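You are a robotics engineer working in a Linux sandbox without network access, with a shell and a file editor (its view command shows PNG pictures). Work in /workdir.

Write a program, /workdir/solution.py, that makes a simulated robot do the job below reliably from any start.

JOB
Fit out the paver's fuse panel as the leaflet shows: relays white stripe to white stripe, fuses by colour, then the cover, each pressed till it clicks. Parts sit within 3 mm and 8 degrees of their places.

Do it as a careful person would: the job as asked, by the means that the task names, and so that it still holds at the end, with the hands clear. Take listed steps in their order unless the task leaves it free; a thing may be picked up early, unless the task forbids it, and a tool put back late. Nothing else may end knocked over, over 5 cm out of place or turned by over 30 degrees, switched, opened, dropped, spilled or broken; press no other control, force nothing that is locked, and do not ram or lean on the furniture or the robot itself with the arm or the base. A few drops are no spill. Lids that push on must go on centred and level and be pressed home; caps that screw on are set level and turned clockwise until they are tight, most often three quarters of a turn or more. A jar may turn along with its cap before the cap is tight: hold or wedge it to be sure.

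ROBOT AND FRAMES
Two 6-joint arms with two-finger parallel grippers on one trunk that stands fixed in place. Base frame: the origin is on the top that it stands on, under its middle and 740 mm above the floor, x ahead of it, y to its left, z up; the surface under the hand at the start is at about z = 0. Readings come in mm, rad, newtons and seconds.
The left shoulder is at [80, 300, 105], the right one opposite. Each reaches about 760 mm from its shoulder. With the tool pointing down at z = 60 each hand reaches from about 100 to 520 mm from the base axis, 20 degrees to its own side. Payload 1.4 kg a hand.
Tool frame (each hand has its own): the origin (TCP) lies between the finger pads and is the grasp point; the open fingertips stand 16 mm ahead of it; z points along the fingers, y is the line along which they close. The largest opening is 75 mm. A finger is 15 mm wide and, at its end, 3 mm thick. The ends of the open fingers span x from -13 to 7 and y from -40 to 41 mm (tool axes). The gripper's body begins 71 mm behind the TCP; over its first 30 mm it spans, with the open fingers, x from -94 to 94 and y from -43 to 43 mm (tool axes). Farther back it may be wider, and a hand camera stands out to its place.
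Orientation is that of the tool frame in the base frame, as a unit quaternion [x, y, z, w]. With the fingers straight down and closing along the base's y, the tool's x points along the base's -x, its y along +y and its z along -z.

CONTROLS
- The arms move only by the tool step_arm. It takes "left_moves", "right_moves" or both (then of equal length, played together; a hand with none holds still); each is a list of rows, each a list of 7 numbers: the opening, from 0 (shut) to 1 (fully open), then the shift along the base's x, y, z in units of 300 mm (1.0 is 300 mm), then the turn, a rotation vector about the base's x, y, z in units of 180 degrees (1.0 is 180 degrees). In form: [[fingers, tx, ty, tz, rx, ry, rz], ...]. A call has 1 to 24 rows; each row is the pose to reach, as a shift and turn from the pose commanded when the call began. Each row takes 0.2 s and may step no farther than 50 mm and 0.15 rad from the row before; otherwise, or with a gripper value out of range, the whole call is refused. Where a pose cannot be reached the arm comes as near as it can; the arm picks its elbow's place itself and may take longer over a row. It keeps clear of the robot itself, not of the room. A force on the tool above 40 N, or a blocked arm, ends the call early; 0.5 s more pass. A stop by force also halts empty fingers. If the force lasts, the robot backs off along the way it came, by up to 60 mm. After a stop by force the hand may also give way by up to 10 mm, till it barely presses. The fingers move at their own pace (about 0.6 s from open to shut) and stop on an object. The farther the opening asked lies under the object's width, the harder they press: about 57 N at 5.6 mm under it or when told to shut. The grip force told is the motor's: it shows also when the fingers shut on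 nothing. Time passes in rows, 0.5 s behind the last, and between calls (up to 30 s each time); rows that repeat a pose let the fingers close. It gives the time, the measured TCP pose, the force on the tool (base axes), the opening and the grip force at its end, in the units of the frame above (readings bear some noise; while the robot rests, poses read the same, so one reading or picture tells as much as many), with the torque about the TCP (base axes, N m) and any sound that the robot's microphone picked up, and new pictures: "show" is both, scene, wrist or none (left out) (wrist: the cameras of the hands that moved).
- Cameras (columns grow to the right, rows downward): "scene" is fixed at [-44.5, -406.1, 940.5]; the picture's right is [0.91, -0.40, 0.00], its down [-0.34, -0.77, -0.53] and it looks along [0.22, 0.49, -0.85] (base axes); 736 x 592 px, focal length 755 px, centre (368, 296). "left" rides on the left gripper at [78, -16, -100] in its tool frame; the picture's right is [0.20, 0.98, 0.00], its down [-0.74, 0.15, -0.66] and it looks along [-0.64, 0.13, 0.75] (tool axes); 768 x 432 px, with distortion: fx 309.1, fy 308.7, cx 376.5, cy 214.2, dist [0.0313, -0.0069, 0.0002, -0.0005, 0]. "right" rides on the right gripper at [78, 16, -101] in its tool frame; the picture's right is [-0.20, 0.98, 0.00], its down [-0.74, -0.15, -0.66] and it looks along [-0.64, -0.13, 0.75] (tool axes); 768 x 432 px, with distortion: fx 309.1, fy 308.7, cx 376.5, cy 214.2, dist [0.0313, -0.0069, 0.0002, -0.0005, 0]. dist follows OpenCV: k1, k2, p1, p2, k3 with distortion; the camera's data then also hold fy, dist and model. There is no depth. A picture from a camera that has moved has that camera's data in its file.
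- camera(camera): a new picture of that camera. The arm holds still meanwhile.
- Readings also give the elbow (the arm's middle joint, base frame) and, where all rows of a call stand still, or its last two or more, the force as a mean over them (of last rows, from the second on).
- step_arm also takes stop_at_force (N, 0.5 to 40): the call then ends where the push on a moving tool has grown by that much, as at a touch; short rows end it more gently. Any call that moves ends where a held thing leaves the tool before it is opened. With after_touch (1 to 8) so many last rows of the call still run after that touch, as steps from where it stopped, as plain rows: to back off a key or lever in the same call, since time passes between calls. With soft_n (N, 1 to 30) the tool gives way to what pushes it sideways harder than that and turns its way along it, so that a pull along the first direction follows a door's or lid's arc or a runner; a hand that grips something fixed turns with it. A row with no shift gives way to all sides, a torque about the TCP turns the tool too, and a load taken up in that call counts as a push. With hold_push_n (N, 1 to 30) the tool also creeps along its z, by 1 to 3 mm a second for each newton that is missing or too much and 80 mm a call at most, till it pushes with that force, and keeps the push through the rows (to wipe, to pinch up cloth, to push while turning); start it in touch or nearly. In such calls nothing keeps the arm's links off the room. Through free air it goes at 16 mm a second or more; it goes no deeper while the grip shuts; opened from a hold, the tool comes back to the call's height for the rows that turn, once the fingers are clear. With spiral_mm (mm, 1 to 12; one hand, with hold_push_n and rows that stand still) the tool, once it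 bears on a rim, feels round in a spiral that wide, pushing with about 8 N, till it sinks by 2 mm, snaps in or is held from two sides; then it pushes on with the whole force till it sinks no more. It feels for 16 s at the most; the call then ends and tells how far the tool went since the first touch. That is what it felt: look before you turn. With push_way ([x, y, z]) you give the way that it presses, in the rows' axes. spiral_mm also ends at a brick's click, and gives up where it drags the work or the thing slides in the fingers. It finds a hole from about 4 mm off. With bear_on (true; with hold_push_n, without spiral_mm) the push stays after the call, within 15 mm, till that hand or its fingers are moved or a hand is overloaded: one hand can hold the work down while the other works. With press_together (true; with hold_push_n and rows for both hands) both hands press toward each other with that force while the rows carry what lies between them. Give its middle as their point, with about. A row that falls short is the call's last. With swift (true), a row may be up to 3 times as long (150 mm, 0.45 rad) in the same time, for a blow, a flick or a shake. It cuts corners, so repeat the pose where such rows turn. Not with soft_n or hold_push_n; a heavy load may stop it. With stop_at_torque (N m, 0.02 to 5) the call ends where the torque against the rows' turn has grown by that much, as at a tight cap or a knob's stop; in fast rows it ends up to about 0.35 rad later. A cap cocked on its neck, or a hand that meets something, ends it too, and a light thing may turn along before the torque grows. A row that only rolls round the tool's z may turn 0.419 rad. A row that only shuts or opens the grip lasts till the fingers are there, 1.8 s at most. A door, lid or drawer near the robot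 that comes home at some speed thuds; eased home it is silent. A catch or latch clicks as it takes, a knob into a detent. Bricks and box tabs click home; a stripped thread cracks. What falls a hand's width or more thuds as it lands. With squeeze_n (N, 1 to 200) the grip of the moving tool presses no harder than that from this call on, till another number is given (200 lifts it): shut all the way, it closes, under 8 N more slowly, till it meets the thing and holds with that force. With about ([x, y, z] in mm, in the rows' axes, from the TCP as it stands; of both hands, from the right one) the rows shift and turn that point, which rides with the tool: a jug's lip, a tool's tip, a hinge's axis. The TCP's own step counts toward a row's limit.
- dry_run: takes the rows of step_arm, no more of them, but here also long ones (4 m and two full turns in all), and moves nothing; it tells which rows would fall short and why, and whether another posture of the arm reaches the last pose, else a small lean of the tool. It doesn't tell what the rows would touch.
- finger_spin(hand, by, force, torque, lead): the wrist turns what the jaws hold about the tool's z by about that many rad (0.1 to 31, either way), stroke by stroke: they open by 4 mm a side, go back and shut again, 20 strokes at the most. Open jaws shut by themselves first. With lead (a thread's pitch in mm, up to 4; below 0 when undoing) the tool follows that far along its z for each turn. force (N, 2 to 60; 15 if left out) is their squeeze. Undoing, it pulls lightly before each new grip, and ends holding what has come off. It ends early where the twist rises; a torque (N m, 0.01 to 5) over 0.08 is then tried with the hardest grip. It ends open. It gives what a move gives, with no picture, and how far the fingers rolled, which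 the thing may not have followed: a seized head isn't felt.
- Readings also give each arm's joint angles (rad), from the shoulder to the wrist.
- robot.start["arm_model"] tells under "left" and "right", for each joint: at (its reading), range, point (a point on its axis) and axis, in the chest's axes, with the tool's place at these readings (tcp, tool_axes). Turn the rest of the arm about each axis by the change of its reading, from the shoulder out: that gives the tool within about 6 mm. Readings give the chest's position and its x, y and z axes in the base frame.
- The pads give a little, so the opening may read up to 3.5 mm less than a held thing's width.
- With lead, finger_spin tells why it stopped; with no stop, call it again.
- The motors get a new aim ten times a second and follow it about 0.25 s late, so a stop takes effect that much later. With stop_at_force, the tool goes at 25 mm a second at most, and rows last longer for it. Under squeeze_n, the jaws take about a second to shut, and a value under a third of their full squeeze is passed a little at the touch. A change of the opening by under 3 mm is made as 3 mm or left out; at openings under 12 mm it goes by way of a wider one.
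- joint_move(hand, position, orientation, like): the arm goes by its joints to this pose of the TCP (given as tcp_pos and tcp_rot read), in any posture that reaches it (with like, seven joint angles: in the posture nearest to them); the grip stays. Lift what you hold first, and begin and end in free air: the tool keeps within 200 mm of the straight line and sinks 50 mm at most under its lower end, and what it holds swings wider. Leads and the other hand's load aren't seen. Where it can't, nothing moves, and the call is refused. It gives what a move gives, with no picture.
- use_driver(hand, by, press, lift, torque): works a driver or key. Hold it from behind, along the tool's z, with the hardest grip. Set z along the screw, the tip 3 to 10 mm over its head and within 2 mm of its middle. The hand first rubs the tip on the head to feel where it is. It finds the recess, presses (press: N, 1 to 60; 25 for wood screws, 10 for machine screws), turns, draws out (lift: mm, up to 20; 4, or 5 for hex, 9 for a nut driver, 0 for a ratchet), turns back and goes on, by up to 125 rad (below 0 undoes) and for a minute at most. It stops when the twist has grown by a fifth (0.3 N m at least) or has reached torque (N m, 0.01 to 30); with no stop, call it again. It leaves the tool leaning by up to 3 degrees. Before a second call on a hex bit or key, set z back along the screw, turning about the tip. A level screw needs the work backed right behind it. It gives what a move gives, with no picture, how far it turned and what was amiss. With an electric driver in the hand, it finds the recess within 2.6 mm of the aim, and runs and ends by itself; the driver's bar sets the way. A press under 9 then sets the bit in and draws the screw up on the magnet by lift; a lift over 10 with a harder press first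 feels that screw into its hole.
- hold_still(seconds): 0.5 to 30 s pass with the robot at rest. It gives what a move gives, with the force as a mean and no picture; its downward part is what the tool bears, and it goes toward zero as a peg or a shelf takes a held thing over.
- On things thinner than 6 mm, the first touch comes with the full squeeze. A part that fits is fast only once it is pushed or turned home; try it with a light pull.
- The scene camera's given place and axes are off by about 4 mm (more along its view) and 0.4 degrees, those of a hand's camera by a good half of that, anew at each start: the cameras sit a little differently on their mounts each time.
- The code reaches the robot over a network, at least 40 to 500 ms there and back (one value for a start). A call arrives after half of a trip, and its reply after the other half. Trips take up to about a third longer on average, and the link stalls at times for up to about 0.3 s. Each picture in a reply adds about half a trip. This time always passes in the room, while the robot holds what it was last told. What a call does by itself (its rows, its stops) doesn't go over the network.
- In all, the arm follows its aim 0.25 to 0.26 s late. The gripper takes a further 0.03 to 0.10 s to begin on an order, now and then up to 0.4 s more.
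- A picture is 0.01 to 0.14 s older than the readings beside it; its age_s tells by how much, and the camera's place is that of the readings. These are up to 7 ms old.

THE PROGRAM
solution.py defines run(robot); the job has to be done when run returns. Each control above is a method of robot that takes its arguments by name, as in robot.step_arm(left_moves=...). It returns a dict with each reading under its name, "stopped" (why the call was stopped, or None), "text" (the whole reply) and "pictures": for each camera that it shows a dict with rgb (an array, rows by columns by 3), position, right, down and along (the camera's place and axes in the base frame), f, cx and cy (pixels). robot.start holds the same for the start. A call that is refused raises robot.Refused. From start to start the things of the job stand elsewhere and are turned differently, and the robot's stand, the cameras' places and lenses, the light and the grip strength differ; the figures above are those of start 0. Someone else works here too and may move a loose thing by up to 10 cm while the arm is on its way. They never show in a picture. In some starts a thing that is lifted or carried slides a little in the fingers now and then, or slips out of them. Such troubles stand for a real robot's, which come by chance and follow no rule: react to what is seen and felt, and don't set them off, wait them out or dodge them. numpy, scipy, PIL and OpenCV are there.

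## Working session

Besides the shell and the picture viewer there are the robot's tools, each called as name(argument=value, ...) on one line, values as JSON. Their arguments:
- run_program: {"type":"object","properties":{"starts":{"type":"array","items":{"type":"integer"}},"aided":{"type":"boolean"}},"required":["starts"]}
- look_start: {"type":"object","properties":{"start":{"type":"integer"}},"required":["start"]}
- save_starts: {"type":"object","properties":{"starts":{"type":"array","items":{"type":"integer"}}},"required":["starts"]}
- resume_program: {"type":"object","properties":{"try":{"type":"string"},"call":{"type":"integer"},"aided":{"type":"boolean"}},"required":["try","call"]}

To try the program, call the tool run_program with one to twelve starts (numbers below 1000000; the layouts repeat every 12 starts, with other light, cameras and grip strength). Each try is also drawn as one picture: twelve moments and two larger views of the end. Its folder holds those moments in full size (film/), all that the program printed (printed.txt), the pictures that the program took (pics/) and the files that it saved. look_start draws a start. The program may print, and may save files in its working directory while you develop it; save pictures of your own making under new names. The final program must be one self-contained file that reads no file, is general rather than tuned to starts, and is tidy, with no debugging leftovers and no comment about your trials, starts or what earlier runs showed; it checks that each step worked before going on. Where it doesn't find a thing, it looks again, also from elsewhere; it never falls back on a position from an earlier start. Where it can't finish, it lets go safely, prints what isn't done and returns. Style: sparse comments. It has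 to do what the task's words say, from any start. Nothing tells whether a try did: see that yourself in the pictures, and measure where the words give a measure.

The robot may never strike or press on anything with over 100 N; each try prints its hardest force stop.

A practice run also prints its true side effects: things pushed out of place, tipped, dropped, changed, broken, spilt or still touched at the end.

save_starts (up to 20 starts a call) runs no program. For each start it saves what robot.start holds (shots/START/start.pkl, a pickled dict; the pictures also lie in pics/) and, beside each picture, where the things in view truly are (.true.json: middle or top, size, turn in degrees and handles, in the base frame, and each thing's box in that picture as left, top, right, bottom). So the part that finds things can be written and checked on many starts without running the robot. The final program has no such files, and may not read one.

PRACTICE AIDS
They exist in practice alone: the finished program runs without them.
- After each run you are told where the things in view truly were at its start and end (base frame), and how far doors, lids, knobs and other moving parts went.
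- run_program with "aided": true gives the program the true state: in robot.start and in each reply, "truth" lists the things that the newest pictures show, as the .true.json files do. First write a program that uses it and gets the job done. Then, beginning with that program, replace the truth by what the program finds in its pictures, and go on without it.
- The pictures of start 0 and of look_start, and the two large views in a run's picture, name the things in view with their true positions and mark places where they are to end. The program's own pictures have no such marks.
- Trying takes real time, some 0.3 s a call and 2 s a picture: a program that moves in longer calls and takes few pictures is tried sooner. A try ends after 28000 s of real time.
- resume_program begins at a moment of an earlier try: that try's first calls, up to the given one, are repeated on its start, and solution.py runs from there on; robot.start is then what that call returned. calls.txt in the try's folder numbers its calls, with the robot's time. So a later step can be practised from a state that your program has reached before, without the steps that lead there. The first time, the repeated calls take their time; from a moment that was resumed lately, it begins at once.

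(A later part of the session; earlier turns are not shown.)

```bash
cd /workdir && cat src/a_geom.py src/b_panel.py src/e_fit.py
```

```text
"""Fit out the paver's fuse panel: relays, fuses, cover."""
import collections
import contextlib
import copy
import functools
import itertools
import math
import operator

import cv2
import numpy as np
from scipy.spatial.transform import Rotation

norm = np.linalg.norm
first, second = operator.itemgetter(0), operator.itemgetter(1)
UP = np.array([0., 0., 1.])
ORIGIN = np.eye(4)


class Trouble(Exception):
    """A step did not work out; it may be tried again."""


class Barred(Trouble):
    """A move was not begun, for want of room."""


# ---------------------------------------------------------------- geometry

def rotation(vector):
    return cv2.Rodrigues(np.array(vector, float))[0]


def rotvec(R):
    return Rotation.from_matrix(R).as_rotvec()


def cos_sin(deg):
    return math.cos(math.radians(deg)), math.sin(math.radians(deg))


def rx(deg):
    c, s = cos_sin(deg)
    return np.array([[1, 0, 0], [0, c, -s], [0, s, c]])


def ry(deg):
    c, s = cos_sin(deg)
    return np.array([[c, 0, s], [0, 1, 0], [-s, 0, c]])


def rz(deg):
    c, s = cos_sin(deg)
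    return np.array([[c, -s, 0], [s, c, 0], [0, 0, 1]])


def wrap(deg):
    return (deg + 180) % 360 - 180


def frame(R=None, p=(0, 0, 0)):
    T = np.eye(4)
    if R is not None:
        T[:3, :3] = R
    T[:3, 3] = p
    return T


def shift(x=0., y=0., z=0.):
    return frame(None, (x, y, z))


def raised(T, height):
    return shift(0, 0, height) @ T


def inv(T):
    return frame(T[:3, :3].T, -T[:3, :3].T @ T[:3, 3])


def apply(T, points):
    return np.asarray(points, float) @ T[:3, :3].T + T[:3, 3]


def nudged(T, step):
    """T moved by step[:3] and turned about its own origin by step[3:], in base axes."""
    return frame(rotation(step[3:]) @ T[:3, :3], T[:3, 3] + step[:3])


def gap(A, B):
    """The step that takes B to A."""
    return np.r_[A[:3, 3] - B[:3, 3], rotvec(A[:3, :3] @ B[:3, :3].T)]


def unit(v):
    return v / np.maximum(norm(v, axis=-1, keepdims=True), 1e-9)


def heading(v):
    return math.degrees(math.atan2(v[1], v[0]))


def angle(a, b):
    return float(np.degrees(np.arccos(np.clip(unit(a) @ unit(b), -1, 1))))


def tool(p, yaw=0., pitch=0., roll=0.):
    """Fingers down, camera looking along yaw; pitch swings the fingers that way."""
    return frame(rz(yaw) @ ry(-pitch) @ rx(roll) @ np.diag([-1., 1., -1.]), p)


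def spaced(reach, step):
    return step * np.arange(-(reach // step), reach // step + 1)


def corners(lo, hi):
    return np.array(list(itertools.product(*zip(lo, hi))), float)


# ---------------------------------------------------------------- pictures

class View:
    """A picture with its lens and the best estimate of its camera's pose."""

    def __init__(self, picture):
        self.rgb = np.ascontiguousarray(picture['rgb'], np.uint8)
        self.size = np.array(self.rgb.shape[1::-1])
        self.f = np.array([picture['f'], picture.get('fy', picture['f'])], float)
        self.c = np.array([picture['cx'], picture['cy']], float)
        self.dist = np.array(picture.get('dist', np.zeros(5)), float)
        axes = np.array([picture['right'], picture['down'], picture['along']], float).T
        self.read = frame(Rotation.from_matrix(axes).as_matrix(), picture['position'])
        self.pose = self.read
        self.blind = np.zeros(self.rgb.shape[:2], np.uint8)

    def project(self, points, pose=None):
        X = apply(inv(self.pose if pose is None else pose), points)
        z = np.maximum(X[..., 2], 5.)
        x, y = X[..., 0] / z, X[..., 1] / z
        k1, k2, p1, p2, k3 = self.dist
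        r = np.minimum(x * x + y * y, 3.)
        g = 1 + r * (k1 + r * (k2 + r * k3))
        u = x * g + 2 * p1 * x * y + p2 * (r + 2 * x * x)
        v = y * g + 2 * p2 * x * y + p1 * (r + 2 * y * y)
        return np.stack([u, v], -1) * self.f + self.c

    def sample(self, pixels, image=None, border=0):
        image, shape = self.rgb if image is None else image, np.shape(pixels)[:-1]
        count = math.prod(shape)
        rows = np.zeros((count // 256 + 1, 256, 2), np.float32)
        rows.reshape(-1, 2)[:count] = np.reshape(pixels, (-1, 2))
        out = cv2.remap(image, rows, None, cv2.INTER_LINEAR, borderValue=(border,) * 4)
        return out.reshape(-1, *image.shape[2:])[:count].reshape(shape + image.shape[2:]).astype(np.float32)

    def sees(self, pixels):
        return self.sample(pixels, self.blind, 255) == 0

    def hide(self, points, grow):
        """Marks the outline of a convex body as blind."""
        hull = cv2.convexHull(self.project(points).round().astype(np.int32))
        cv2.fillConvexPoly(self.blind, hull, 255)
        cv2.polylines(self.blind, [hull], True, 255, 2 * grow)


def grid(xs, ys, z):
    X, Y = np.meshgrid(xs, ys, indexing='ij')
    return np.stack([X, Y, np.full(X.shape, float(z))], -1)


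# ---------------------------------------------------------------- the panel
# Panel frame: on the table under the block's middle, x towards the colour tags, y towards the relays.

BLOCK_TOP = 36.
SLOT_Y = -15. - 19. * np.arange(6)
SOCKET_Y = 99. - 40. * np.arange(3)
SLOT_COLOURS = ('orange', 'yellow', 'green', 'blue', 'green', 'red')
SOCKET_COLOURS = ('grey', 'brown', 'grey')
HUES = dict(red=357., orange=22., yellow=51., green=135., blue=222.)

# Printed marks: middle, half sizes and inked area. Tags, numbers, stripes, names, plate lettering.
MARKS = np.array(
    [(20.5, y, BLOCK_TOP, 3., 5., 51.) for y in SLOT_Y]
    + [(-20.5, y + d, BLOCK_TOP, 3.5, 5.5, a)
       for y, d, a in zip(SLOT_Y, (-.2, -.1, -.15, .1, -.15, 0.), (49, 50, 53, 55, 55, 56))]
    + [(-20.3, y, BLOCK_TOP, 2., 10.5, 80.) for y in SOCKET_Y]
    + [(21.15, 98.85, BLOCK_TOP, 3.2, 9., 80.), (21.1, 58.95, BLOCK_TOP, 2.6, 12., 94.),
       (21.1, 18.7, BLOCK_TOP, 3.2, 12., 108.)]
    + [(-41.75, 17.95, BLOCK_TOP - 26., 4.5, 21., 255.), (-41.95, -25.3, BLOCK_TOP - 26., 4.5, 13., 131.)])


def hue_sat(rgb):
    hsv = cv2.cvtColor(np.asarray(rgb, np.float32).reshape(-1, 1, 3) / 255, cv2.COLOR_RGB2HSV)
    hsv = hsv.reshape(np.shape(rgb))
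    return hsv[..., 0], hsv[..., 1]


def hue_gap(a, b):
    return np.abs(wrap(a - b))


def bright_spots(view, where, xs, ys):
    """Small bright patches at the block's height: places in the frame `where`, and colours."""
    pixels = view.project(apply(where, grid(xs, ys, BLOCK_TOP)))
    image = view.sample(pixels)
    value = cv2.GaussianBlur(image.max(2), (0, 0), 1.)
    value[~view.sees(pixels)] = 255
    ground = cv2.morphologyEx(value, cv2.MORPH_OPEN, np.ones((13, 13)))
    peak = cv2.dilate(value, np.ones((7, 7)))
    mask = (value - ground > np.maximum(.22 * ground, 16)) & (value > (ground + peak) / 2 - 6)
    count, labels, stats, middles = cv2.connectedComponentsWithStats(
        cv2.morphologyEx(mask.astype(np.uint8), cv2.MORPH_CLOSE, np.ones((3, 3))))
    places, colours = [], []
    for k in range(1, count):
        x, y, w, h, area = stats[k]
        if 20 < area < 260 and max(w, h) < 34:
            places.append((xs[0] + middles[k, 1], ys[0] + middles[k, 0]))
            colours.append(image[y:y + h, x:x + w][labels[y:y + h, x:x + w] == k].mean(0))
    return np.array(places).reshape(-1, 2), np.array(colours).reshape(-1, 3)


def match_marks(places, colours, guess, gate):
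    """Pairs of mark and spot under a map of the marks onto the spots."""
    hue, sat = hue_sat(colours)
    far = norm(guess[:, None] - places[None], axis=2)
    for k, name in enumerate(SLOT_COLOURS):
        far[k, (hue_gap(hue, HUES[name]) > 24) | (sat < .3)] = 1e3
    far[6:, sat > .45] = 1e3
    return [(k, j) for k, j in enumerate(far.argmin(1)) if far[k, j] < gate]


def grow_match(places, colours, pairs):
    model = np.c_[MARKS[:18, :2], np.ones(18)]
    for gate in (5., 4.5, 4.):
        k, j = np.array(pairs).T
        a, b = model[k, 0] + 1j * model[k, 1], places[j] @ [1, 1j]
        scale = np.vdot(a - a.mean(), b - b.mean()) / max(np.vdot(a - a.mean(), a - a.mean()).real, 1e-9)
        z = (model[:, 0] + 1j * model[:, 1] - a.mean()) * (scale if len(k) > 1 else 1) + b.mean()
        guess = np.c_[z.real, z.imag]
        if len(k) > 5 and np.ptp(model[k, 0]) > 30 and np.ptp(model[k, 1]) > 50:
            guess = model @ np.linalg.lstsq(model[k], places[j], rcond=None)[0]
        pairs = match_marks(places, colours, guess, gate)
        if len(pairs) < 2:
            break
    return pairs


def solve_camera(view, points, pixels, noise, prior, spread):
    """The camera's pose that best explains known points, and what they tell of it."""
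    pose = view.pose
    hold = np.diag(1 / np.square(spread))
    for _ in range(8):
        now = view.project(points, pose)
        J = np.stack([(view.project(points, nudged(pose, 1e-4 * e)) - now) / 1e-4 for e in np.eye(6)], -1)
        miss = norm(pixels - now, axis=1)
        scale = np.maximum(2 * noise, 2 * np.median(miss))
        weight = 1 / noise ** 2 / (1 + (miss / scale) ** 2) ** 2
        info = np.einsum('n,nai,naj->ij', weight, J, J)
        pull = np.einsum('n,nai,na->i', weight, J, pixels - now)
        pose = nudged(pose, np.linalg.solve(info + hold, pull + hold @ gap(prior, pose)))
    return pose, info, norm(pixels - view.project(points, pose), axis=1)


def find_panel(view, stand):
    """Searches a whole picture for the panel; its pose as this picture has it, or None."""
    places, colours = bright_spots(view, stand, np.arange(130., 680.), np.arange(-480., 480.))
    if len(places) < 8:
        return None
    hue, sat = hue_sat(colours)
    tags = [np.flatnonzero((hue_gap(hue, HUES[c]) < 24) & (sat > .3)) for c in SLOT_COLOURS]
    best = []
    for a, b in itertools.combinations(range(6), 2):
        for i, j in itertools.product(tags[a], tags[b]):
            if .8 < norm(places[i] - places[j]) / (19. * (b - a)) < 1.25:
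                best = max(best, grow_match(places, colours, [(a, i), (b, j)]), key=len)
    if len(best) < 9 or sum(k < 6 for k, _ in best) < 3:
        return None
    k, j = np.array(best).T
    a, b = MARKS[k, :2] @ [1, 1j], places[j] @ [1, 1j]
    turn = np.exp(1j * np.angle(np.vdot(a - a.mean(), b - b.mean())))
    origin = b.mean() - turn * a.mean()
    return stand @ frame(rz(np.angle(turn, deg=True)), (origin.real, origin.imag, 0))


def measure_mark(view, k, margin):
    x, y, z, hx, hy, inked = MARKS[k]
    step = .33
    xs, ys = np.arange(-hx - margin, hx + margin + .01, step), np.arange(-hy - margin, hy + margin + .01, step)
    for _ in range(4):
        patch = grid(x + xs - xs.mean(), y + ys - ys.mean(), z)
        pixels = view.project(patch)
        image = view.sample(pixels)
        if k < 6:
            value = image @ np.float32([.2, .5, .3]) + .5 * np.ptp(image, axis=2)
        else:
            value = image.mean(2) if k < 18 else image[..., 0]
        rim = np.r_[value[0], value[-1], value[:, 0], value[:, -1]]
        ground, top = np.median(rim), np.percentile(value, 92)
        if top - ground < 16 or not view.sees(pixels[::3, ::3]).all():
            return None
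        weight = np.clip((value - ground) / (top - ground) - .3, 0, .5)
        x, y = np.tensordot(weight, patch[..., :2], 2) / weight.sum()
    area = (weight > .2).sum() * step ** 2
    if np.percentile(np.abs(rim - ground), 97) > .42 * (top - ground) or not .72 < area / inked < 1.4:
        return None
    return view.project((x, y, z))


def match_panel(view, reach):
    """Marks and their pixels, for a view that may be off by up to `reach`."""
    places, colours = bright_spots(view, np.eye(4), np.arange(-35. - reach, 35. + reach),
                                   np.arange(-130. - reach, 125. + reach))
    best, score = [], 0.
    for k, j in itertools.product(range(18), range(len(places))):
        off = places[j] - MARKS[k, :2]
        if norm(off) < reach:
            pairs = match_marks(places, colours, MARKS[:18, :2] + off, 3.5)
            if len(pairs) >= max(3, len(best) - 3):
                pairs = grow_match(places, colours, pairs)
                if len(pairs) - norm(off) / reach > score:
                    best, score = pairs, len(pairs) - norm(off) / reach
    k, j = np.array(best, int).reshape(-1, 2).T
    return k, view.project(np.c_[places[j], np.full(len(j), BLOCK_TOP)])


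def sight_panel(view, usable, reach):
    """The camera's pose as the panel's marks give it, with its information matrix, or None."""
    prior, spread = view.pose, np.repeat([4 * reach, reach / 60], 3)
    try:
        if reach > 2.5:
            k, pixels = match_panel(view, reach + 3)
            if len(k) < 5:
                return None
            view.pose = solve_camera(view, MARKS[k, :3], pixels, np.full(len(k), .8), prior, spread)[0]
        for margin in (2.2, 1.8):
            found = {k: measure_mark(view, k, margin) for k in np.flatnonzero(usable)}
            k = np.array([k for k in found if found[k] is not None], int)
            if len(k) < 6:
                return None
            view.pose, info, miss = solve_camera(view, MARKS[k, :3], np.array([found[i] for i in k]),
                                                 np.where(k < 18, .15, .25), prior, spread)
        return (view.pose, info) if (miss < .6).sum() >= max(6, .7 * len(k)) else None
    finally:
        view.pose = prior


# ---------------------------------------------------------------- shapes in pictures

def ramp(value, none, full):
    return np.clip((value - none) / (full - none), 0, 1)


def paint_masks(view, window=np.s_[:, :]):
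    """For each paint, a function that tells how much each pixel looks like it."""
    def tints(rgb):
        r, g, b = np.moveaxis(np.log(rgb.astype(np.float32) + 4), -1, 0)
        return r - g, b - g, g, .55 * r + .28 * g - .83 * b, .83 * r - 1.38 * g + .55 * b

    _, _, light, warm, off = tints(view.rgb[::6, ::6])
    wood = (warm > .12) & (warm < .6) & (np.abs(off + .03) < .1) & (light > 3.9)
    usual = (4.75, .28, -.03)
    if wood.sum() > 200:
        wood &= warm > np.percentile(warm[wood], 80) - .12
        usual = [np.median(tint[wood]) for tint in (light, warm, off)]
    red, blue, light, warm, off = tints(cv2.GaussianBlur(view.rgb[window], (0, 0), .8))
    light, warm, off = light - usual[0], warm - usual[1], off - usual[2]
    neutral = ramp(warm, -.08, -.18) * ramp(np.abs(off), .16, .1) * ramp(blue, .36, .26)
    return dict(
        red=lambda: ramp(red, .5, .7) * ramp(blue, -.55, -.38),
        orange=lambda: ramp(red, .36, .48) * ramp(blue, -.45, -.62),
        yellow=lambda: ramp(blue, -.52, -.72) * ramp(np.abs(red - .14), .26, .16),
        green=lambda: ramp(red, -.18, -.38) * ramp(blue, 0, -.16),
        blue=lambda: ramp(blue, .34, .5),
        brown=lambda: ramp(off, .045, .1) * ramp(off, .42, .3) * ramp(warm, .7, .45),
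        grey=lambda: neutral * ramp(light, -.95, -.65),
        brass=lambda: ramp(warm + .3 * np.maximum(light, 0), .13, .27) * ramp(np.abs(off + .12), .22, .15),
        steel=lambda: ramp(warm, -.02, -.14) * ramp(np.abs(off), .2, .12) * ramp(blue, .36, .26),
        pale=lambda: ramp(warm, -.02, -.12) * ramp(np.abs(off), .16, .1) * ramp(light, -.05, .2),
        dark=lambda: ramp(warm, -.05, -.15) * ramp(np.abs(off), .2, .12) * ramp(light, .35, 0),
        ink=lambda: light,
        slit=lambda: -light)


def outline(points, front, back, pace):
    """The edges round a face as (from, to, its normal, the next face's normal), cut into short runs."""
    points = np.array(points, float)
    if np.cross(points[1] - points[0], points[2] - points[1]) @ front < 0:
        points = points[::-1]
    edges = []
    for a, b in zip(points, np.roll(points, -1, 0)):
        stops = np.linspace(a, b, math.ceil(norm(b - a) / pace) + 1)
        beyond = unit(np.cross(b - a, front)) if back is None else back
        edges += [(c, d, front, beyond) for c, d in zip(stops, stops[1:])]
    return edges


def face(lo, hi, axis, level):
    points = corners(np.delete(lo, axis), np.delete(hi, axis))[[0, 1, 3, 2]]
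    return np.insert(points, axis, level, axis=1)


def solid(lo, hi, pace):
    faces = [(face(lo, hi, k, end[k]), way * np.eye(3)[k]) for k in range(3) for way, end in ((-1, lo), (1, hi))]
    return [e for points, normal in faces for e in outline(points, normal, None, pace) if tuple(e[2]) > tuple(e[3])]


def plate(lo, hi, pace, sides=2):
    """A rectangle that shows from both sides, or is printed on a top face."""
    axis = int(np.argmin(np.subtract(hi, lo)))
    return outline(face(lo, hi, axis, lo[axis]), np.eye(3)[axis], np.eye(3)[axis] * (1 - sides), pace)


class Shape:
    """A box-like body with its edges by paint; the body's own paint is None."""

    def __init__(self, lo, hi, pace, extras=(), bottom=None, pins=()):
        pieces = [(None, 1., solid(lo, hi, pace)), *extras]
        self.lo, self.hi = np.array(lo, float), np.array(hi, float)
        self.middle, self.half = (self.lo + self.hi) / 2, (self.hi - self.lo) / 2
        self.bottom = lo[2] if bottom is None else bottom
        self.pins = np.array(pins, float)
        self.paints = [paint for paint, _, _ in pieces]
        self.ends = np.cumsum([0] + [len(edges) for _, _, edges in pieces])
        self.weight = np.concatenate([np.full(len(edges), weight) for _, weight, edges in pieces])
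        self.a, self.b, self.front, self.back = map(np.array, zip(*[e for _, _, edges in pieces for e in edges]))
        shares = np.vstack([corners((-.7,) * 3, (.7,) * 3), .6 * np.eye(3), -.6 * np.eye(3)])
        self.inside = self.middle + self.half * shares
        self.radius = norm(self.a - self.middle, axis=1).max()
        self.foot = np.array([lo[0], lo[1], self.bottom])
        rim = [edge[0] for edge in solid(self.foot, hi, 3 * pace)]
        self.hull = np.unique([*rim, *corners(self.foot, hi)], axis=0)


class Evidence:
    """What one view shows round a point, made ready to rate poses of a shape."""

    def __init__(self, view, shape, colour, point, slack=15.):
        self.view, self.shape = view, shape
        self.scale = view.f[0] / max(norm(point - view.pose[:3, 3]), 60.)
        self.weight = min(self.scale, 1.6)
        reach = shape.radius + slack
        pixels = view.project(point + corners((-reach, -reach, -min(reach, 45)), (reach, reach, min(reach, 45))))
        self.corner = np.clip(pixels.min(0), 0, view.size - 16).astype(int)
        far = np.clip(pixels.max(0), self.corner + 16, view.size).astype(int)
        window = np.s_[self.corner[1]:far[1], self.corner[0]:far[0]]
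        self.clear = (view.blind[window] == 0).astype(np.float32)
        masks = paint_masks(view, window)
        self.masks = [masks[paint or colour]().astype(np.float32) for paint in shape.paints]
        image = cv2.GaussianBlur(view.rgb[window].astype(np.float32), (0, 0), .8)
        gx, gy = (cv2.Sobel(image, -1, 1 - k, k) / 8 for k in (0, 1))
        doubled = np.dstack([(gx * gx - gy * gy).sum(2), 2 * (gx * gy).sum(2)])
        peak = cv2.dilate(norm(doubled, axis=2), np.ones((5, 5))) + (2 + .025 * image.mean(2)) ** 2
        self.edges = doubled * (self.clear / peak)[..., None]
        self.fields = {}

    def field(self, blur):
        """Per paint: edge directions and the slope of its mask, softened to reach about `blur` mm."""
        if blur not in self.fields:
            sigma = max(blur * self.scale, .5)
            gain = math.hypot(sigma, 1.) * self.clear[..., None]
            edges = cv2.GaussianBlur(self.edges, (0, 0), sigma)
            soft = [cv2.GaussianBlur(mask, (0, 0), sigma) for mask in self.masks]
            self.fields[blur] = [np.dstack([edges, cv2.Sobel(m, -1, 1, 0) * .3, cv2.Sobel(m, -1, 0, 1) * .3]) * gain
                                 for m in soft], np.dstack([(soft[0] - .5) * self.clear, self.clear])
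        return self.fields[blur]

    def rate(self, poses, blur):
        """For each pose: outline matched and outline in view (mm), and how the body's inside agrees."""
        shape, view, (fields, body) = self.shape, self.view, self.field(blur)
        R, p = poses[:, :3, :3], poses[:, None, :3, 3]
        eye = (view.pose[:3, 3] - p) @ R
        middles = (shape.a + shape.b) / 2
        sight = unit(eye - middles)
        facing = np.array([(sight * normal).sum(-1) for normal in (shape.front, shape.back)])
        front, back = facing > 0
        distinct = np.where(front & back, ramp(facing.min(0) * shape.half.min(), .3, 1.2), 1)
        a, b, inside = (points @ R.transpose(0, 2, 1) + p for points in (shape.a, shape.b, shape.inside))
        shown = front | back
        extra = np.s_[:, shape.ends[1]:]
        shown[extra] &= ~pierces(eye - shape.middle, middles[None][extra] - shape.middle, shape.half - .3)
        a, b = view.project(a), view.project(b)
        at, way = (a + b) / 2 - self.corner, unit(b - a)
        seen = np.hstack([view.sample(at[:, i:j], field) for field, i, j in zip(fields, shape.ends, shape.ends[1:])])
        x, y = way[..., 0], way[..., 1]
        match = (seen[..., 0] * (y * y - x * x) - seen[..., 1] * 2 * x * y
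                 + .6 * (seen[..., 2] * y - seen[..., 3] * x) * (1. * front - back))
        length = norm(np.cross(shape.b - shape.a, sight), axis=-1) * shown * distinct * shape.weight
        filled = view.sample(view.project(inside) - self.corner, body)
        return (length * match).sum(1), (length * view.sample(at, self.clear)).sum(1), filled.mean(1)

    def pinned(self, poses):
        """For each pose, how well the pins that would show have their paint."""
        shape, view, size = self.shape, self.view, 2 * round(2 * self.scale) + 1
        if not len(shape.pins):
            return 0.
        mask = cv2.GaussianBlur(cv2.dilate(self.masks[1], np.ones((size, size))), (0, 0), max(.7 * self.scale, .5))
        R, p = poses[:, :3, :3], poses[:, None, :3, 3]
        hidden = pierces((view.pose[:3, 3] - p) @ R - shape.middle, shape.pins[None] - shape.middle, shape.half - .3)
        pixels = view.project(shape.pins @ R.transpose(0, 2, 1) + p) - self.corner
        return (~hidden * view.sample(pixels, (mask - .35) * self.clear)).sum(1)


def rating(evidence, poses, blur):
    total = np.zeros(len(poses))
    for part in np.array_split(np.arange(len(poses)), len(poses) // 400 + 1):
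        for one in evidence:
            matched, _, filled = one.rate(poses[part], blur)
            total[part] += one.weight * (matched + (2 + min(blur, 2.)) * min(one.shape.radius, 40.) * filled[:, 0])
    return total


def verdict(evidence, poses):
    """A rating that tells which way round a body is."""
    poses = np.array(poses)
    return rating(evidence, poses, .7) + sum(8 * one.weight * one.pinned(poses) for one in evidence)


def quality(evidence, pose):
    """The share of the outline that is found, of the body that has its paint, and that is in view."""
    matched, length, filled = (sum(np.array(v) * one.weight for v, one in zip(column, evidence))[0]
                               for column in zip(*[one.rate(pose[None], .6) for one in evidence]))
    weight = sum(one.weight for one in evidence)
    return matched / max(length, 1.), filled[0] / max(filled[1], 1e-3) + .5, filled[1] / weight


def varied(pose, pivot, axes, steps):
    """The pose shifted (mm) and turned (degrees) about one of its points by each step."""
    turns = Rotation.from_rotvec(np.radians(steps[:, 3:]) @ axes.T).as_matrix()
    out = np.tile(np.eye(4), (len(steps), 1, 1))
    out[:, :3, :3] = turns @ pose[:3, :3]
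    out[:, :3, 3] = apply(pose, pivot) + steps[:, :3] @ axes.T - out[:, :3, :3] @ pivot
    return out


def refine(evidence, pose, spread, blurs=(2., 1., .4), axes=np.eye(3), hold=.3):
    """The best pose near a given one, and its rating; `spread` tells how free it is each way."""
    rng, pivot, spread = np.random.default_rng(0), evidence[0].shape.middle, np.array(spread, float)
    count = 14 * np.count_nonzero(spread)
    weights = np.log(count // 4 + .5) - np.log(np.arange(count // 4) + 1)
    weights /= weights.sum()
    mean, cover = np.zeros(6), np.eye(6)
    for blur in blurs:
        for _ in range(5):
            draws = rng.normal(size=(count // 2, 6)) @ np.linalg.cholesky(cover).T
            draws = np.vstack([draws, -draws])
            tried = (mean + draws) * (spread > 0)
            rates = rating(evidence, varied(pose, pivot, axes, tried * spread), blur) - hold * (tried ** 2).sum(1)
            best = draws[np.argsort(-rates)[:len(weights)]] * (spread > 0)
            mean, cover = mean + weights @ best, .25 * cover + .8 * best.T * weights @ best + 1e-6 * np.eye(6)
    pose = varied(pose, pivot, axes, mean[None] * spread)
    return pose[0], rating(evidence, pose, blurs[-1])[0]


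def best_seeds(evidence, seeds, count, blur):
    """The likeliest poses among the seeds, no two of them alike."""
    shape, chosen = evidence[0].shape, []
    seeds = seeds[np.argsort(-rating(evidence, seeds, blur))]
    while len(seeds) and len(chosen) < count:
        chosen.append(seeds[0])
        apart = (seeds - seeds[0])[:, :3] @ np.c_[corners(shape.lo, shape.hi), np.ones(8)].T
        seeds = seeds[norm(apart, axis=1).max(1) > 12]
    return chosen
```

```bash
cd /workdir && cat src/c_arm.py src/d_room.py
```

```text
# ---------------------------------------------------------------- the arms
# Joint angles are in degrees. Poses are true poses in the panel's frame unless they are called read.

JOINTS = [0, 1, 3, 4, 5, 6]
WRIST = np.array([-44., 0., -166.3])
FOREARM = np.array([-60., 0., 245.])
BACKLASH = np.array([.2, .08, .02, .06, .11, .08])
PLAY = np.array([[.55, .95, .9, 1.1, 1., .9], [.55, 1.1, 1.2, 1.25, 1.05, .9]])
STIFFNESS = np.array([80., 80., 80., 10., 10., 10.]) * np.radians(1)

# What sets the true arm apart from its readings: joint zeros, sag, base and camera mount.
ZERO, SAG, BASE, MOUNT = slice(0, 6), slice(6, 12), slice(12, 18), slice(18, 24)
FAULTS = np.r_[np.zeros(6), 0, .04, .03, .4, .65, 0, np.zeros(12)]
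FAULT_SPREAD = np.r_[.5, .7, .9, 3, 2.5, 3.5, .001, .03, .06, .08, .1, .001,
                     30, 30, 8, .012, .016, .08, 2.5, 2.5, 2.5, .004, .004, .004]


def chain(q, side):
    """The tool's read pose, and the places and axes of the joints."""
    R1 = rz(-side * q[0])
    R2, R3, R4 = R1 @ ry(q[1]), R1 @ ry(q[1] + q[2]), R1 @ ry(q[1] + q[2] + q[3])
    R6 = R4 @ rx(side * (90 - q[4])) @ rz(-side * q[5])
    foot = np.array([60., 300. * side, 105.])
    shoulder = foot + 20 * R1[:, 0]
    elbow = shoulder + 264 * R2[:, 2]
    knuckle = elbow + R3 @ FOREARM
    wrist = knuckle + 74 * R4[:, 2]
    axes = [-side * UP, R1[:, 1], R1[:, 1], R1[:, 1], -side * R4[:, 0], -side * R6[:, 2]]
    return frame(R6, wrist - R6 @ WRIST), np.array([foot, shoulder, elbow, knuckle, wrist, wrist]), np.array(axes)


def joints_for(T, side):
    """The inverse of chain, with the elbow up, or None."""
    wrist = apply(T, WRIST) - (60., 300. * side, 105.)
    swing = heading(wrist)
    R = rz(-swing) @ T[:3, :3]
    lean = heading((R[2, 2], R[0, 2]))
    roll = math.degrees(math.asin(min(1., max(-1., R[1, 2]))))
    spin = heading((rx(roll) @ ry(-lean) @ R)[:, 0])
    c, s = cos_sin(lean)
    out, up = math.hypot(wrist[0], wrist[1]) - 20 - 74 * s, wrist[2] - 74 * c
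    length = math.hypot(FOREARM[0], FOREARM[2])
    bend = (out ** 2 + up ** 2 - 264 ** 2 - length ** 2) / (2 * 264 * length)
    if abs(bend) > .97:
        return None
    q1 = heading((up, out)) - heading((264 + length * bend, length * math.sqrt(1 - bend ** 2)))
    q2 = math.degrees(math.acos(bend)) - heading(FOREARM[[2, 0]])
    return np.array([-side * swing, q1, q2, wrap(lean - q1 - q2), 90 + side * roll, -side * spin])


def jacobian(places, axes, point):
    return np.vstack([np.cross(axes, point - places).T, axes.T])


def gravity_torque(q, side):
    T, places, axes = chain(q, side)
    links = np.array([places[1:3].mean(0), places[2:4].mean(0), places[4], apply(T, (-44, 0, -100))])
    weight = 9.81e-3 * np.array([1.47, .98, .87, .9]) * (np.arange(6)[:, None] <= [1, 2, 3, 5])
    lever = weight @ links - weight.sum(1)[:, None] * places
    return axes[:, 1] * lever[:, 0] - axes[:, 0] * lever[:, 1]


def hand_pieces(width):
    """The two fingers and their rail as convex bodies in the tool's frame."""
    outline = [(5, 0, 16), (-8, 0, 16), (5, 3, 16), (-8, 3, 16), (5, 2, -53), (-72, 2, -53), (5, 23, -53),
               (-72, 23, -53), (5, 2, -66), (-80, 2, -66), (5, 23, -66), (-80, 23, -66)]
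    finger = np.array(outline, float) + (0, width / 2, 0)
    return finger, finger * (1, -1, 1), corners((-90, -62, -90), (-2, 62, -63))


class Arm:
    """One arm: its calibration, and moves that allow for the play in its soft joints."""

    def __init__(self, robot, name):
        self.robot, self.name, self.side = robot, name, 1 if name == 'left' else -1
        self.limits = np.degrees(np.array(robot.start['arm_model'][name]['range'])[JOINTS])
        self.stand = np.eye(4)
        self.faults, self.doubt = FAULTS.copy(), np.diag(FAULT_SPREAD ** 2)
        self.sightings = []
        self.opening = 1.
        self.aim = None
        self.clicks, self.part = 0, None
        self.take(robot.start)
        self.mount = inv(self.read) @ View(robot.start['pictures'][name]).read
        self.start = self.home = self.aim = self.q
        self.play = PLAY.copy()
        self.lost = True

    def take(self, reply):
        self.reply = dict(reply, pictures=dict(reply.get('pictures') or {}))
        self.clicks += any(word in str(reply.get('heard')) for word in ('snap', 'click'))
        self.read = frame(Rotation.from_quat(reply[self.name + '_tcp_rot']).as_matrix(), reply[self.name + '_tcp_pos'])
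        self.q = np.degrees(np.array(reply[self.name + '_joint angles'])[JOINTS])
        solved = joints_for(self.read, self.side)
        if solved is not None and np.abs(solved - self.q).max() < .5:
            self.q = (self.q + solved) / 2
        if self.aim is not None:
            self.q -= BACKLASH * np.tanh((self.aim - self.q) / .23)
        self.width, self.force = reply[self.name + '_width'], reply[self.name + '_force']

    def posture(self, swing, out, height, pitch):
        """Joint angles for a hand that is swung outward round its shoulder."""
        swung = frame(rz(swing * self.side), (60, 300 * self.side, 0))
        return joints_for(swung @ tool((out, 0, height), 0, pitch), self.side)

    def base(self):
        foot = self.stand @ shift(60., 300. * self.side)
        return nudged(foot, self.faults[BASE]) @ shift(-60., -300. * self.side)

    def slack(self, q):
        return self.faults[ZERO] + self.faults[SAG] * gravity_torque(q, self.side)

    def pose(self, q=None):
        q = self.q if q is None else q
        return self.base() @ chain(q + self.slack(q), self.side)[0]

    def eye(self):
        return nudged(self.mount, self.faults[MOUNT])

    def solve(self, T, margin=3.):
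        """The joint readings that put the tool at T, or None."""
        true = joints_for(inv(self.base()) @ T, self.side)
        if true is None:
            return None
        q = true - self.slack(true - self.slack(true))
        return q if (q > self.limits[:, 0] + margin).all() and (q < self.limits[:, 1] - margin).all() else None

    def predict(self, q):
        """The camera's pose, and how it changes with each fault."""
        base, (T, places, axes) = self.base(), chain(q + self.slack(q), self.side)
        camera = base @ T @ self.eye()
        J = jacobian(apply(base, places), axes @ base[:3, :3].T, camera[:3, 3]) * np.radians(1)
        whole = np.eye(6)
        whole[:3, 3:] = np.cross(np.eye(3), camera[:3, 3] - apply(base, (60., 300. * self.side, 0))).T
        mount = np.kron(np.eye(2), (base @ T)[:3, :3])
        return camera, np.hstack([J, J * gravity_torque(q, self.side), whole, mount])

    def calibrate(self):
        hold = np.diag(FAULT_SPREAD ** -2.)
        for _ in range(3):
            H, g = hold.copy(), hold @ (FAULTS - self.faults)
            for q, sighted, weight in self.sightings:
                camera, F = self.predict(q)
                miss = gap(sighted, camera)
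                weight = weight / (1 + miss @ weight @ miss / 40 * (len(self.sightings) > 4))
                H += F.T @ weight @ F
                g += F.T @ weight @ miss
            self.faults += np.linalg.solve(H, g)
        self.doubt = np.linalg.inv(H)

    def leeway(self, q, width):
        """How far the hand keeps from where the robot guards its own body."""
        T, places, _ = chain(q, self.side)
        balls = hand_balls(round(width), self.side)
        points, upper = apply(T, balls[:, :3]), places[2] - places[1]
        share = np.clip((points - places[1]) @ upper / (upper @ upper), 0, 1)
        to_upper_arm = norm(points - places[1] - share[:, None] * upper, axis=1) - 43
        return (np.minimum(to_upper_arm, GUARDED.distances(points).min(0)) - balls[:, 3]).min()

    def widest(self):
        return max(self.width, 75 * self.opening)

    def call(self, name, **arguments):
        try:
            return getattr(self.robot, name)(**arguments)
        except self.robot.Refused as refusal:
            raise Trouble(f'{name} was refused: {refusal}') from None

    def reset(self):
        """Commands the aim outright, since relative moves drift from it; only in free air."""
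        T = chain(self.aim, self.side)[0]
        self.take(self.call('joint_move', hand=self.name, position=T[:3, 3].tolist(),
                            orientation=Rotation.from_matrix(T[:3, :3]).as_quat().tolist(),
                            like=np.insert(np.radians(self.aim), 2, 0.).tolist()))
        self.lost = False

    def moves(self, aims):
        start = chain(self.aim, self.side)[0]
        steps = [gap(chain(aim, self.side)[0], start) for aim in aims]
        return [[self.opening, *map(float, step[:3] / 300), *map(float, step[3:] / np.pi)] for step in steps]

    def send(self, aims, hold=1, show=None, wary=False, **options):
        """Commands a run of joint angles."""
        rows, last = [], self.aim
        for aim in aims:
            aim = np.clip(aim, self.limits[:, 0] + .3, self.limits[:, 1] - .3)
            for count in itertools.count(1):
                part = np.linspace(last, aim, count + 1)
                poses = [chain(a, self.side)[0] for a in part]
                steps = np.array([gap(b, a) for a, b in zip(poses, poses[1:])])
                if norm(steps[:, :3], axis=1).max() < 48 and norm(steps[:, 3:], axis=1).max() < .145:
                    break
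            rows += list(part[1:])
            last = aim
        rows += [last] * hold
        while rows:
            moves = self.moves(rows[:24])
            count = next((k for k, move in enumerate(moves) if norm(move[4:]) > .9), len(moves))
            order = {self.name + '_moves': moves[:count]}
            near = wary or len(aims) and any(a[2] > 135 or self.leeway(a, self.widest()) < 25 for a in rows[:count])
            if near and 'fall short' in self.call('dry_run', **order)['text']:
                raise Barred(f'the {self.name} arm would come too near the robot')
            if show and count == len(rows):
                order['show'] = show
            reply = self.call('step_arm', **order, **options)
            self.aim, rows = rows[count - 1], rows[count:]
            self.take(reply)
            if reply['stopped'] or 'out of reach' in reply['text']:
                self.aim, self.lost = self.q, True
                raise Trouble(f"the {self.name} arm stopped: {reply['stopped'] or 'out of reach'}")

    def lead(self, path, insist=False):
        """Aims that drag each joint along a path through its play; one that is to stay is eased, so as not to creep."""
        aims, last, offset = [], self.q, self.aim - self.q
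        for q in path:
            moves = np.abs(q - last) > .06
            up, down = self.play[0], -self.play[1]
            if insist:
                up, down = np.maximum(up, offset), np.minimum(down, offset)
            eased = np.clip(offset, -.6 * self.play[1], .6 * self.play[0]) if insist else offset
            offset = np.where(moves, np.where(q > last, up, down), eased)
            last = np.where(moves, q, last)
            aims.append(last + offset)
        return aims

    def jacobian(self, point):
        base, (_, places, axes) = self.base(), chain(self.q + self.slack(self.q), self.side)
        return jacobian(apply(base, places), axes @ base[:3, :3].T, point) * np.radians(1)

    def settle(self, T, tip=(0, 0, 16), within=.7, tries=6, lever=50.):
        """Works a point of the tool onto its place, mostly with the finer joints of the wrist."""
        weight = np.array([1, 1, .5, 50, 50, lever])
        for attempt in range(tries + 1):
            now = self.pose()
            miss = gap(T @ shift(*tip), now @ shift(*tip)) * weight
            if max(norm(miss[:3]) / within, norm(miss[3:]) / 1.2) < 1 + attempt / 8 or attempt == tries:
                return
            J = self.jacobian(apply(now, tip)) * weight[:, None]
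            free = (np.abs(np.linalg.lstsq(J, miss, rcond=None)[0]) > .25) | (np.arange(6) > 2)
            step, before = np.zeros(6), self.q
            step[free] = np.linalg.lstsq(J[:, free], miss, rcond=None)[0]
            try:
                self.send(self.lead([self.q + step], True))
            except Barred:
                return
            offset, moved = self.aim - self.q, np.abs(self.q - before) > .2
            for way, seen in zip(self.play, (offset, -offset)):
                way += .3 * (moved & (np.abs(seen - way) < .4 * way)) * (seen - way)

    def follow(self, poses, **options):
        path = [self.solve(T, -15.) for T in poses]
        if any(q is None for q in path):
            raise Trouble('out of reach')
        self.send(self.lead(path), **options)

    def slide(self, T, pace=15., **options):
        """Moves the tool along a straight line."""
        start = self.pose()
        step = gap(T, start)
        count = math.ceil(max(norm(step[:3]) / pace, np.degrees(norm(step[3:])) / 5, 1))
        self.follow([nudged(start, step * k / count) for k in range(1, count + 1)], **options)

    def grip(self, width, hold=4, squeeze=200, **options):
        self.opening = float(np.clip(width / 75., 0, 1))
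        self.send([], hold, squeeze_n=squeeze, **options)

    def push(self, T, tip, force, **options):
        """Bears down with a point of the tool, on the vertical through its place at T."""
        T = raised(T, apply(self.pose(), tip)[2] - apply(T, tip)[2])
        give = -force * 1e-3 * self.jacobian(apply(T, tip))[2] / np.radians(1) / STIFFNESS
        q = self.solve(T, -9.)
        aim = (self.q if q is None else q) + give + np.tanh(give / .3) * self.play.mean(0)
        self.send(np.linspace(self.aim, aim, 3)[1:], **options)

    def blinkered(self, picture, width, grow):
        view = View(picture)
        view.arm, view.q, view.pose = self, self.q, self.eye()
        for piece in hand_pieces(width):
            view.hide(piece, grow)
        view.pose = self.pose() @ self.eye()
        return view

    def view(self):
        """The picture of the last reply, or a new one."""
        picture = self.reply['pictures'].pop(self.name, None)
        return self.blinkered(picture or self.robot.camera(camera=self.name)['pictures'][self.name], self.width, 2)


# ---------------------------------------------------------------- keeping clear

def box(T, lo, hi, radius=0.):
    lo, hi = np.array(lo, float), np.array(hi, float)
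    return inv(T @ shift(*(lo + hi) / 2)), (hi - lo) / 2, radius


def rod(a, b, radius):
    along = unit(b - a)
    across = unit(np.cross(along, (.6, .7, .39)))
    return box(frame(np.c_[across, np.cross(along, across), along], a), (0, 0, 0), (0, 0, norm(b - a)), radius)


def pierces(a, b, half):
    """Whether the lines from a to b pass through a box round the origin."""
    way = b - a
    way = np.where(np.abs(way) < 1e-6, 1e-6, way)
    middle, spread = -a / way, half / np.abs(way)
    return np.maximum((middle - spread).max(-1), 0) < np.minimum((middle + spread).min(-1), 1)


class Room:
    """Obstacles as boxes with rounded edges."""

    def __init__(self, boxes):
        self.boxes = list(boxes)
        self.T, self.half, self.radius = (np.array(column) for column in zip(*self.boxes))

    def local(self, points):
        return points @ self.T[:, :3, :3].transpose(0, 2, 1) + self.T[:, None, :3, 3]

    def distances(self, points):
        """From each box to each point; below zero inside."""
        out = np.abs(self.local(points)) - self.half[:, None]
        x, y, z = out[..., 0], out[..., 1], out[..., 2]
        outside = np.sqrt(np.maximum(x, 0) ** 2 + np.maximum(y, 0) ** 2 + np.maximum(z, 0) ** 2)
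        return outside + np.minimum(np.maximum(np.maximum(x, y), z), 0) - self.radius[:, None]

    def gaps(self, arm, q, width, load=np.zeros((0, 3))):
        """How near the arm and its load come to each box, and last to the robot's own body."""
        T, places, axes = chain(q + arm.slack(q), arm.side)
        balls = hand_balls(round(width), arm.side)
        motor = places[4] + 62 * arm.side * axes[4]
        links = np.vstack([np.linspace(places[2], places[3], 6), (places[3] + places[4]) / 2, motor])
        points = apply(arm.base(), np.vstack([apply(T, balls[:, :3]), links, apply(T, load)]))
        radii = np.r_[balls[:, 3], np.full(len(links), 48.), np.zeros(len(load))]
        return np.r_[(self.distances(points) - radii).min(1), arm.leeway(q, width)]

    def hides(self, eye, points):
        half = (self.half + self.radius[:, None])[:, None]
        return pierces(self.local(eye[None]), self.local(points), half).any(0)


@functools.lru_cache(None)
def hand_balls(width, side):
    """Balls that outline a hand in its tool's frame: middles and radii."""
    balls = []
    for z in (16, 10, 3, -6, -18, -32, -46, -62):
        back, thick = -9 - .92 * (16 - z), min(3 + .28 * (16 - z), 23)
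        balls += [(x, s * (width / 2 + y), z, 0) for x in np.linspace(back, 6, 3 + (16 - z) // 14)
                  for y in (0, thick) for s in (1, -1)]
    balls += [(x, y, -84, 18) for x in (-78, -44, -11) for y in (-46, -15, 15, 46)]
    balls += [(x, -16 * side * x / 78, -100, r) for x, r in ((25, 14), (50, 14), (78, 22))]
    balls += [(-44, 0, z, 38) for z in (-125, -150, -175)]
    return np.array(balls)


def arm_boxes(arm, q=None, radius=45.):
    q = arm.q if q is None else q
    T, places, _ = chain(q, arm.side)
    joints = apply(arm.base(), np.vstack([places[1:5], apply(T, (-44, 0, -80))]))
    return [rod(a, b, radius) for a, b in zip(joints, joints[1:])] + [box(arm.pose(q), (-94, -62, -120), (98, 62, 16))]


def robot_boxes(stand):
    boxes = [box(stand, (0, 0, -50), (0, 0, 40), 52.), box(stand, (-150, -8, 0), (0, 8, 900), 18.)]
    boxes += [box(stand, (60, y, 0), (60, y, 100), 46.) for y in (300, -300)]
    return boxes + [box(stand, (20, y - 102, -5), (100, y + 102, 4)) for y in (300, -300)]


def robot_bounds(stand):
    """The room round its trunk and feet that the robot keeps its hands out of."""
    return ([box(stand, (0, 0, -50), (0, 0, 66), 52.)]
            + [box(stand, (60, y, 0), (60, y, 100), 61.) for y in (300, -300)]
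            + [box(stand, (31.5, y - 111.5, -50), (88.5, y + 111.5, 56)) for y in (300, -300)])


GUARDED = Room(robot_bounds(ORIGIN))


def route(arm, goal, room, margin):
    """Joint angles that lead to the goal clear of the room, or None."""
    lever = np.array([8., 8., 6., 5., 5., 3.])
    width = arm.widest()
    load = apply(arm.part.held, arm.part.shape.hull) if arm.part else np.zeros((0, 3))
    ends = [room.gaps(arm, q, width, load) for q in (arm.q, goal)]
    margin = np.minimum(margin, np.minimum(*ends) - 1.5)

    def leg(a, b):
        path = np.linspace(a, b, math.ceil(norm((b - a) * lever) / 30) + 2)[1:]
        order = np.argsort((np.arange(len(path)) * .618 + .5) % 1)
        return list(path) if all((room.gaps(arm, path[k], width, load) > margin).all() for k in order) else None

    lifts = sorted(itertools.product((0, 6, 14, 28, 45), (0, 8, 18, 35)), key=sum)
    detours = [np.array([0, -a, -b, (a + b) / 2, 0, 0]) for a, b in lifts]
    for detour in detours + list(np.random.default_rng(0).normal(0, 22, (80, 6))):
        for shares in ((.5,), (.05, .95)):
            stops = [np.clip(arm.q + share * (goal - arm.q) + detour, arm.limits[:, 0] + 3, arm.limits[:, 1] - 3)
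                     for share in shares]
            path = []
            for a, b in zip([arm.q] + stops, stops + [goal]):
                part = leg(a, b)
                if part is None:
                    break
                path += part
            else:
                return path
    return None
```

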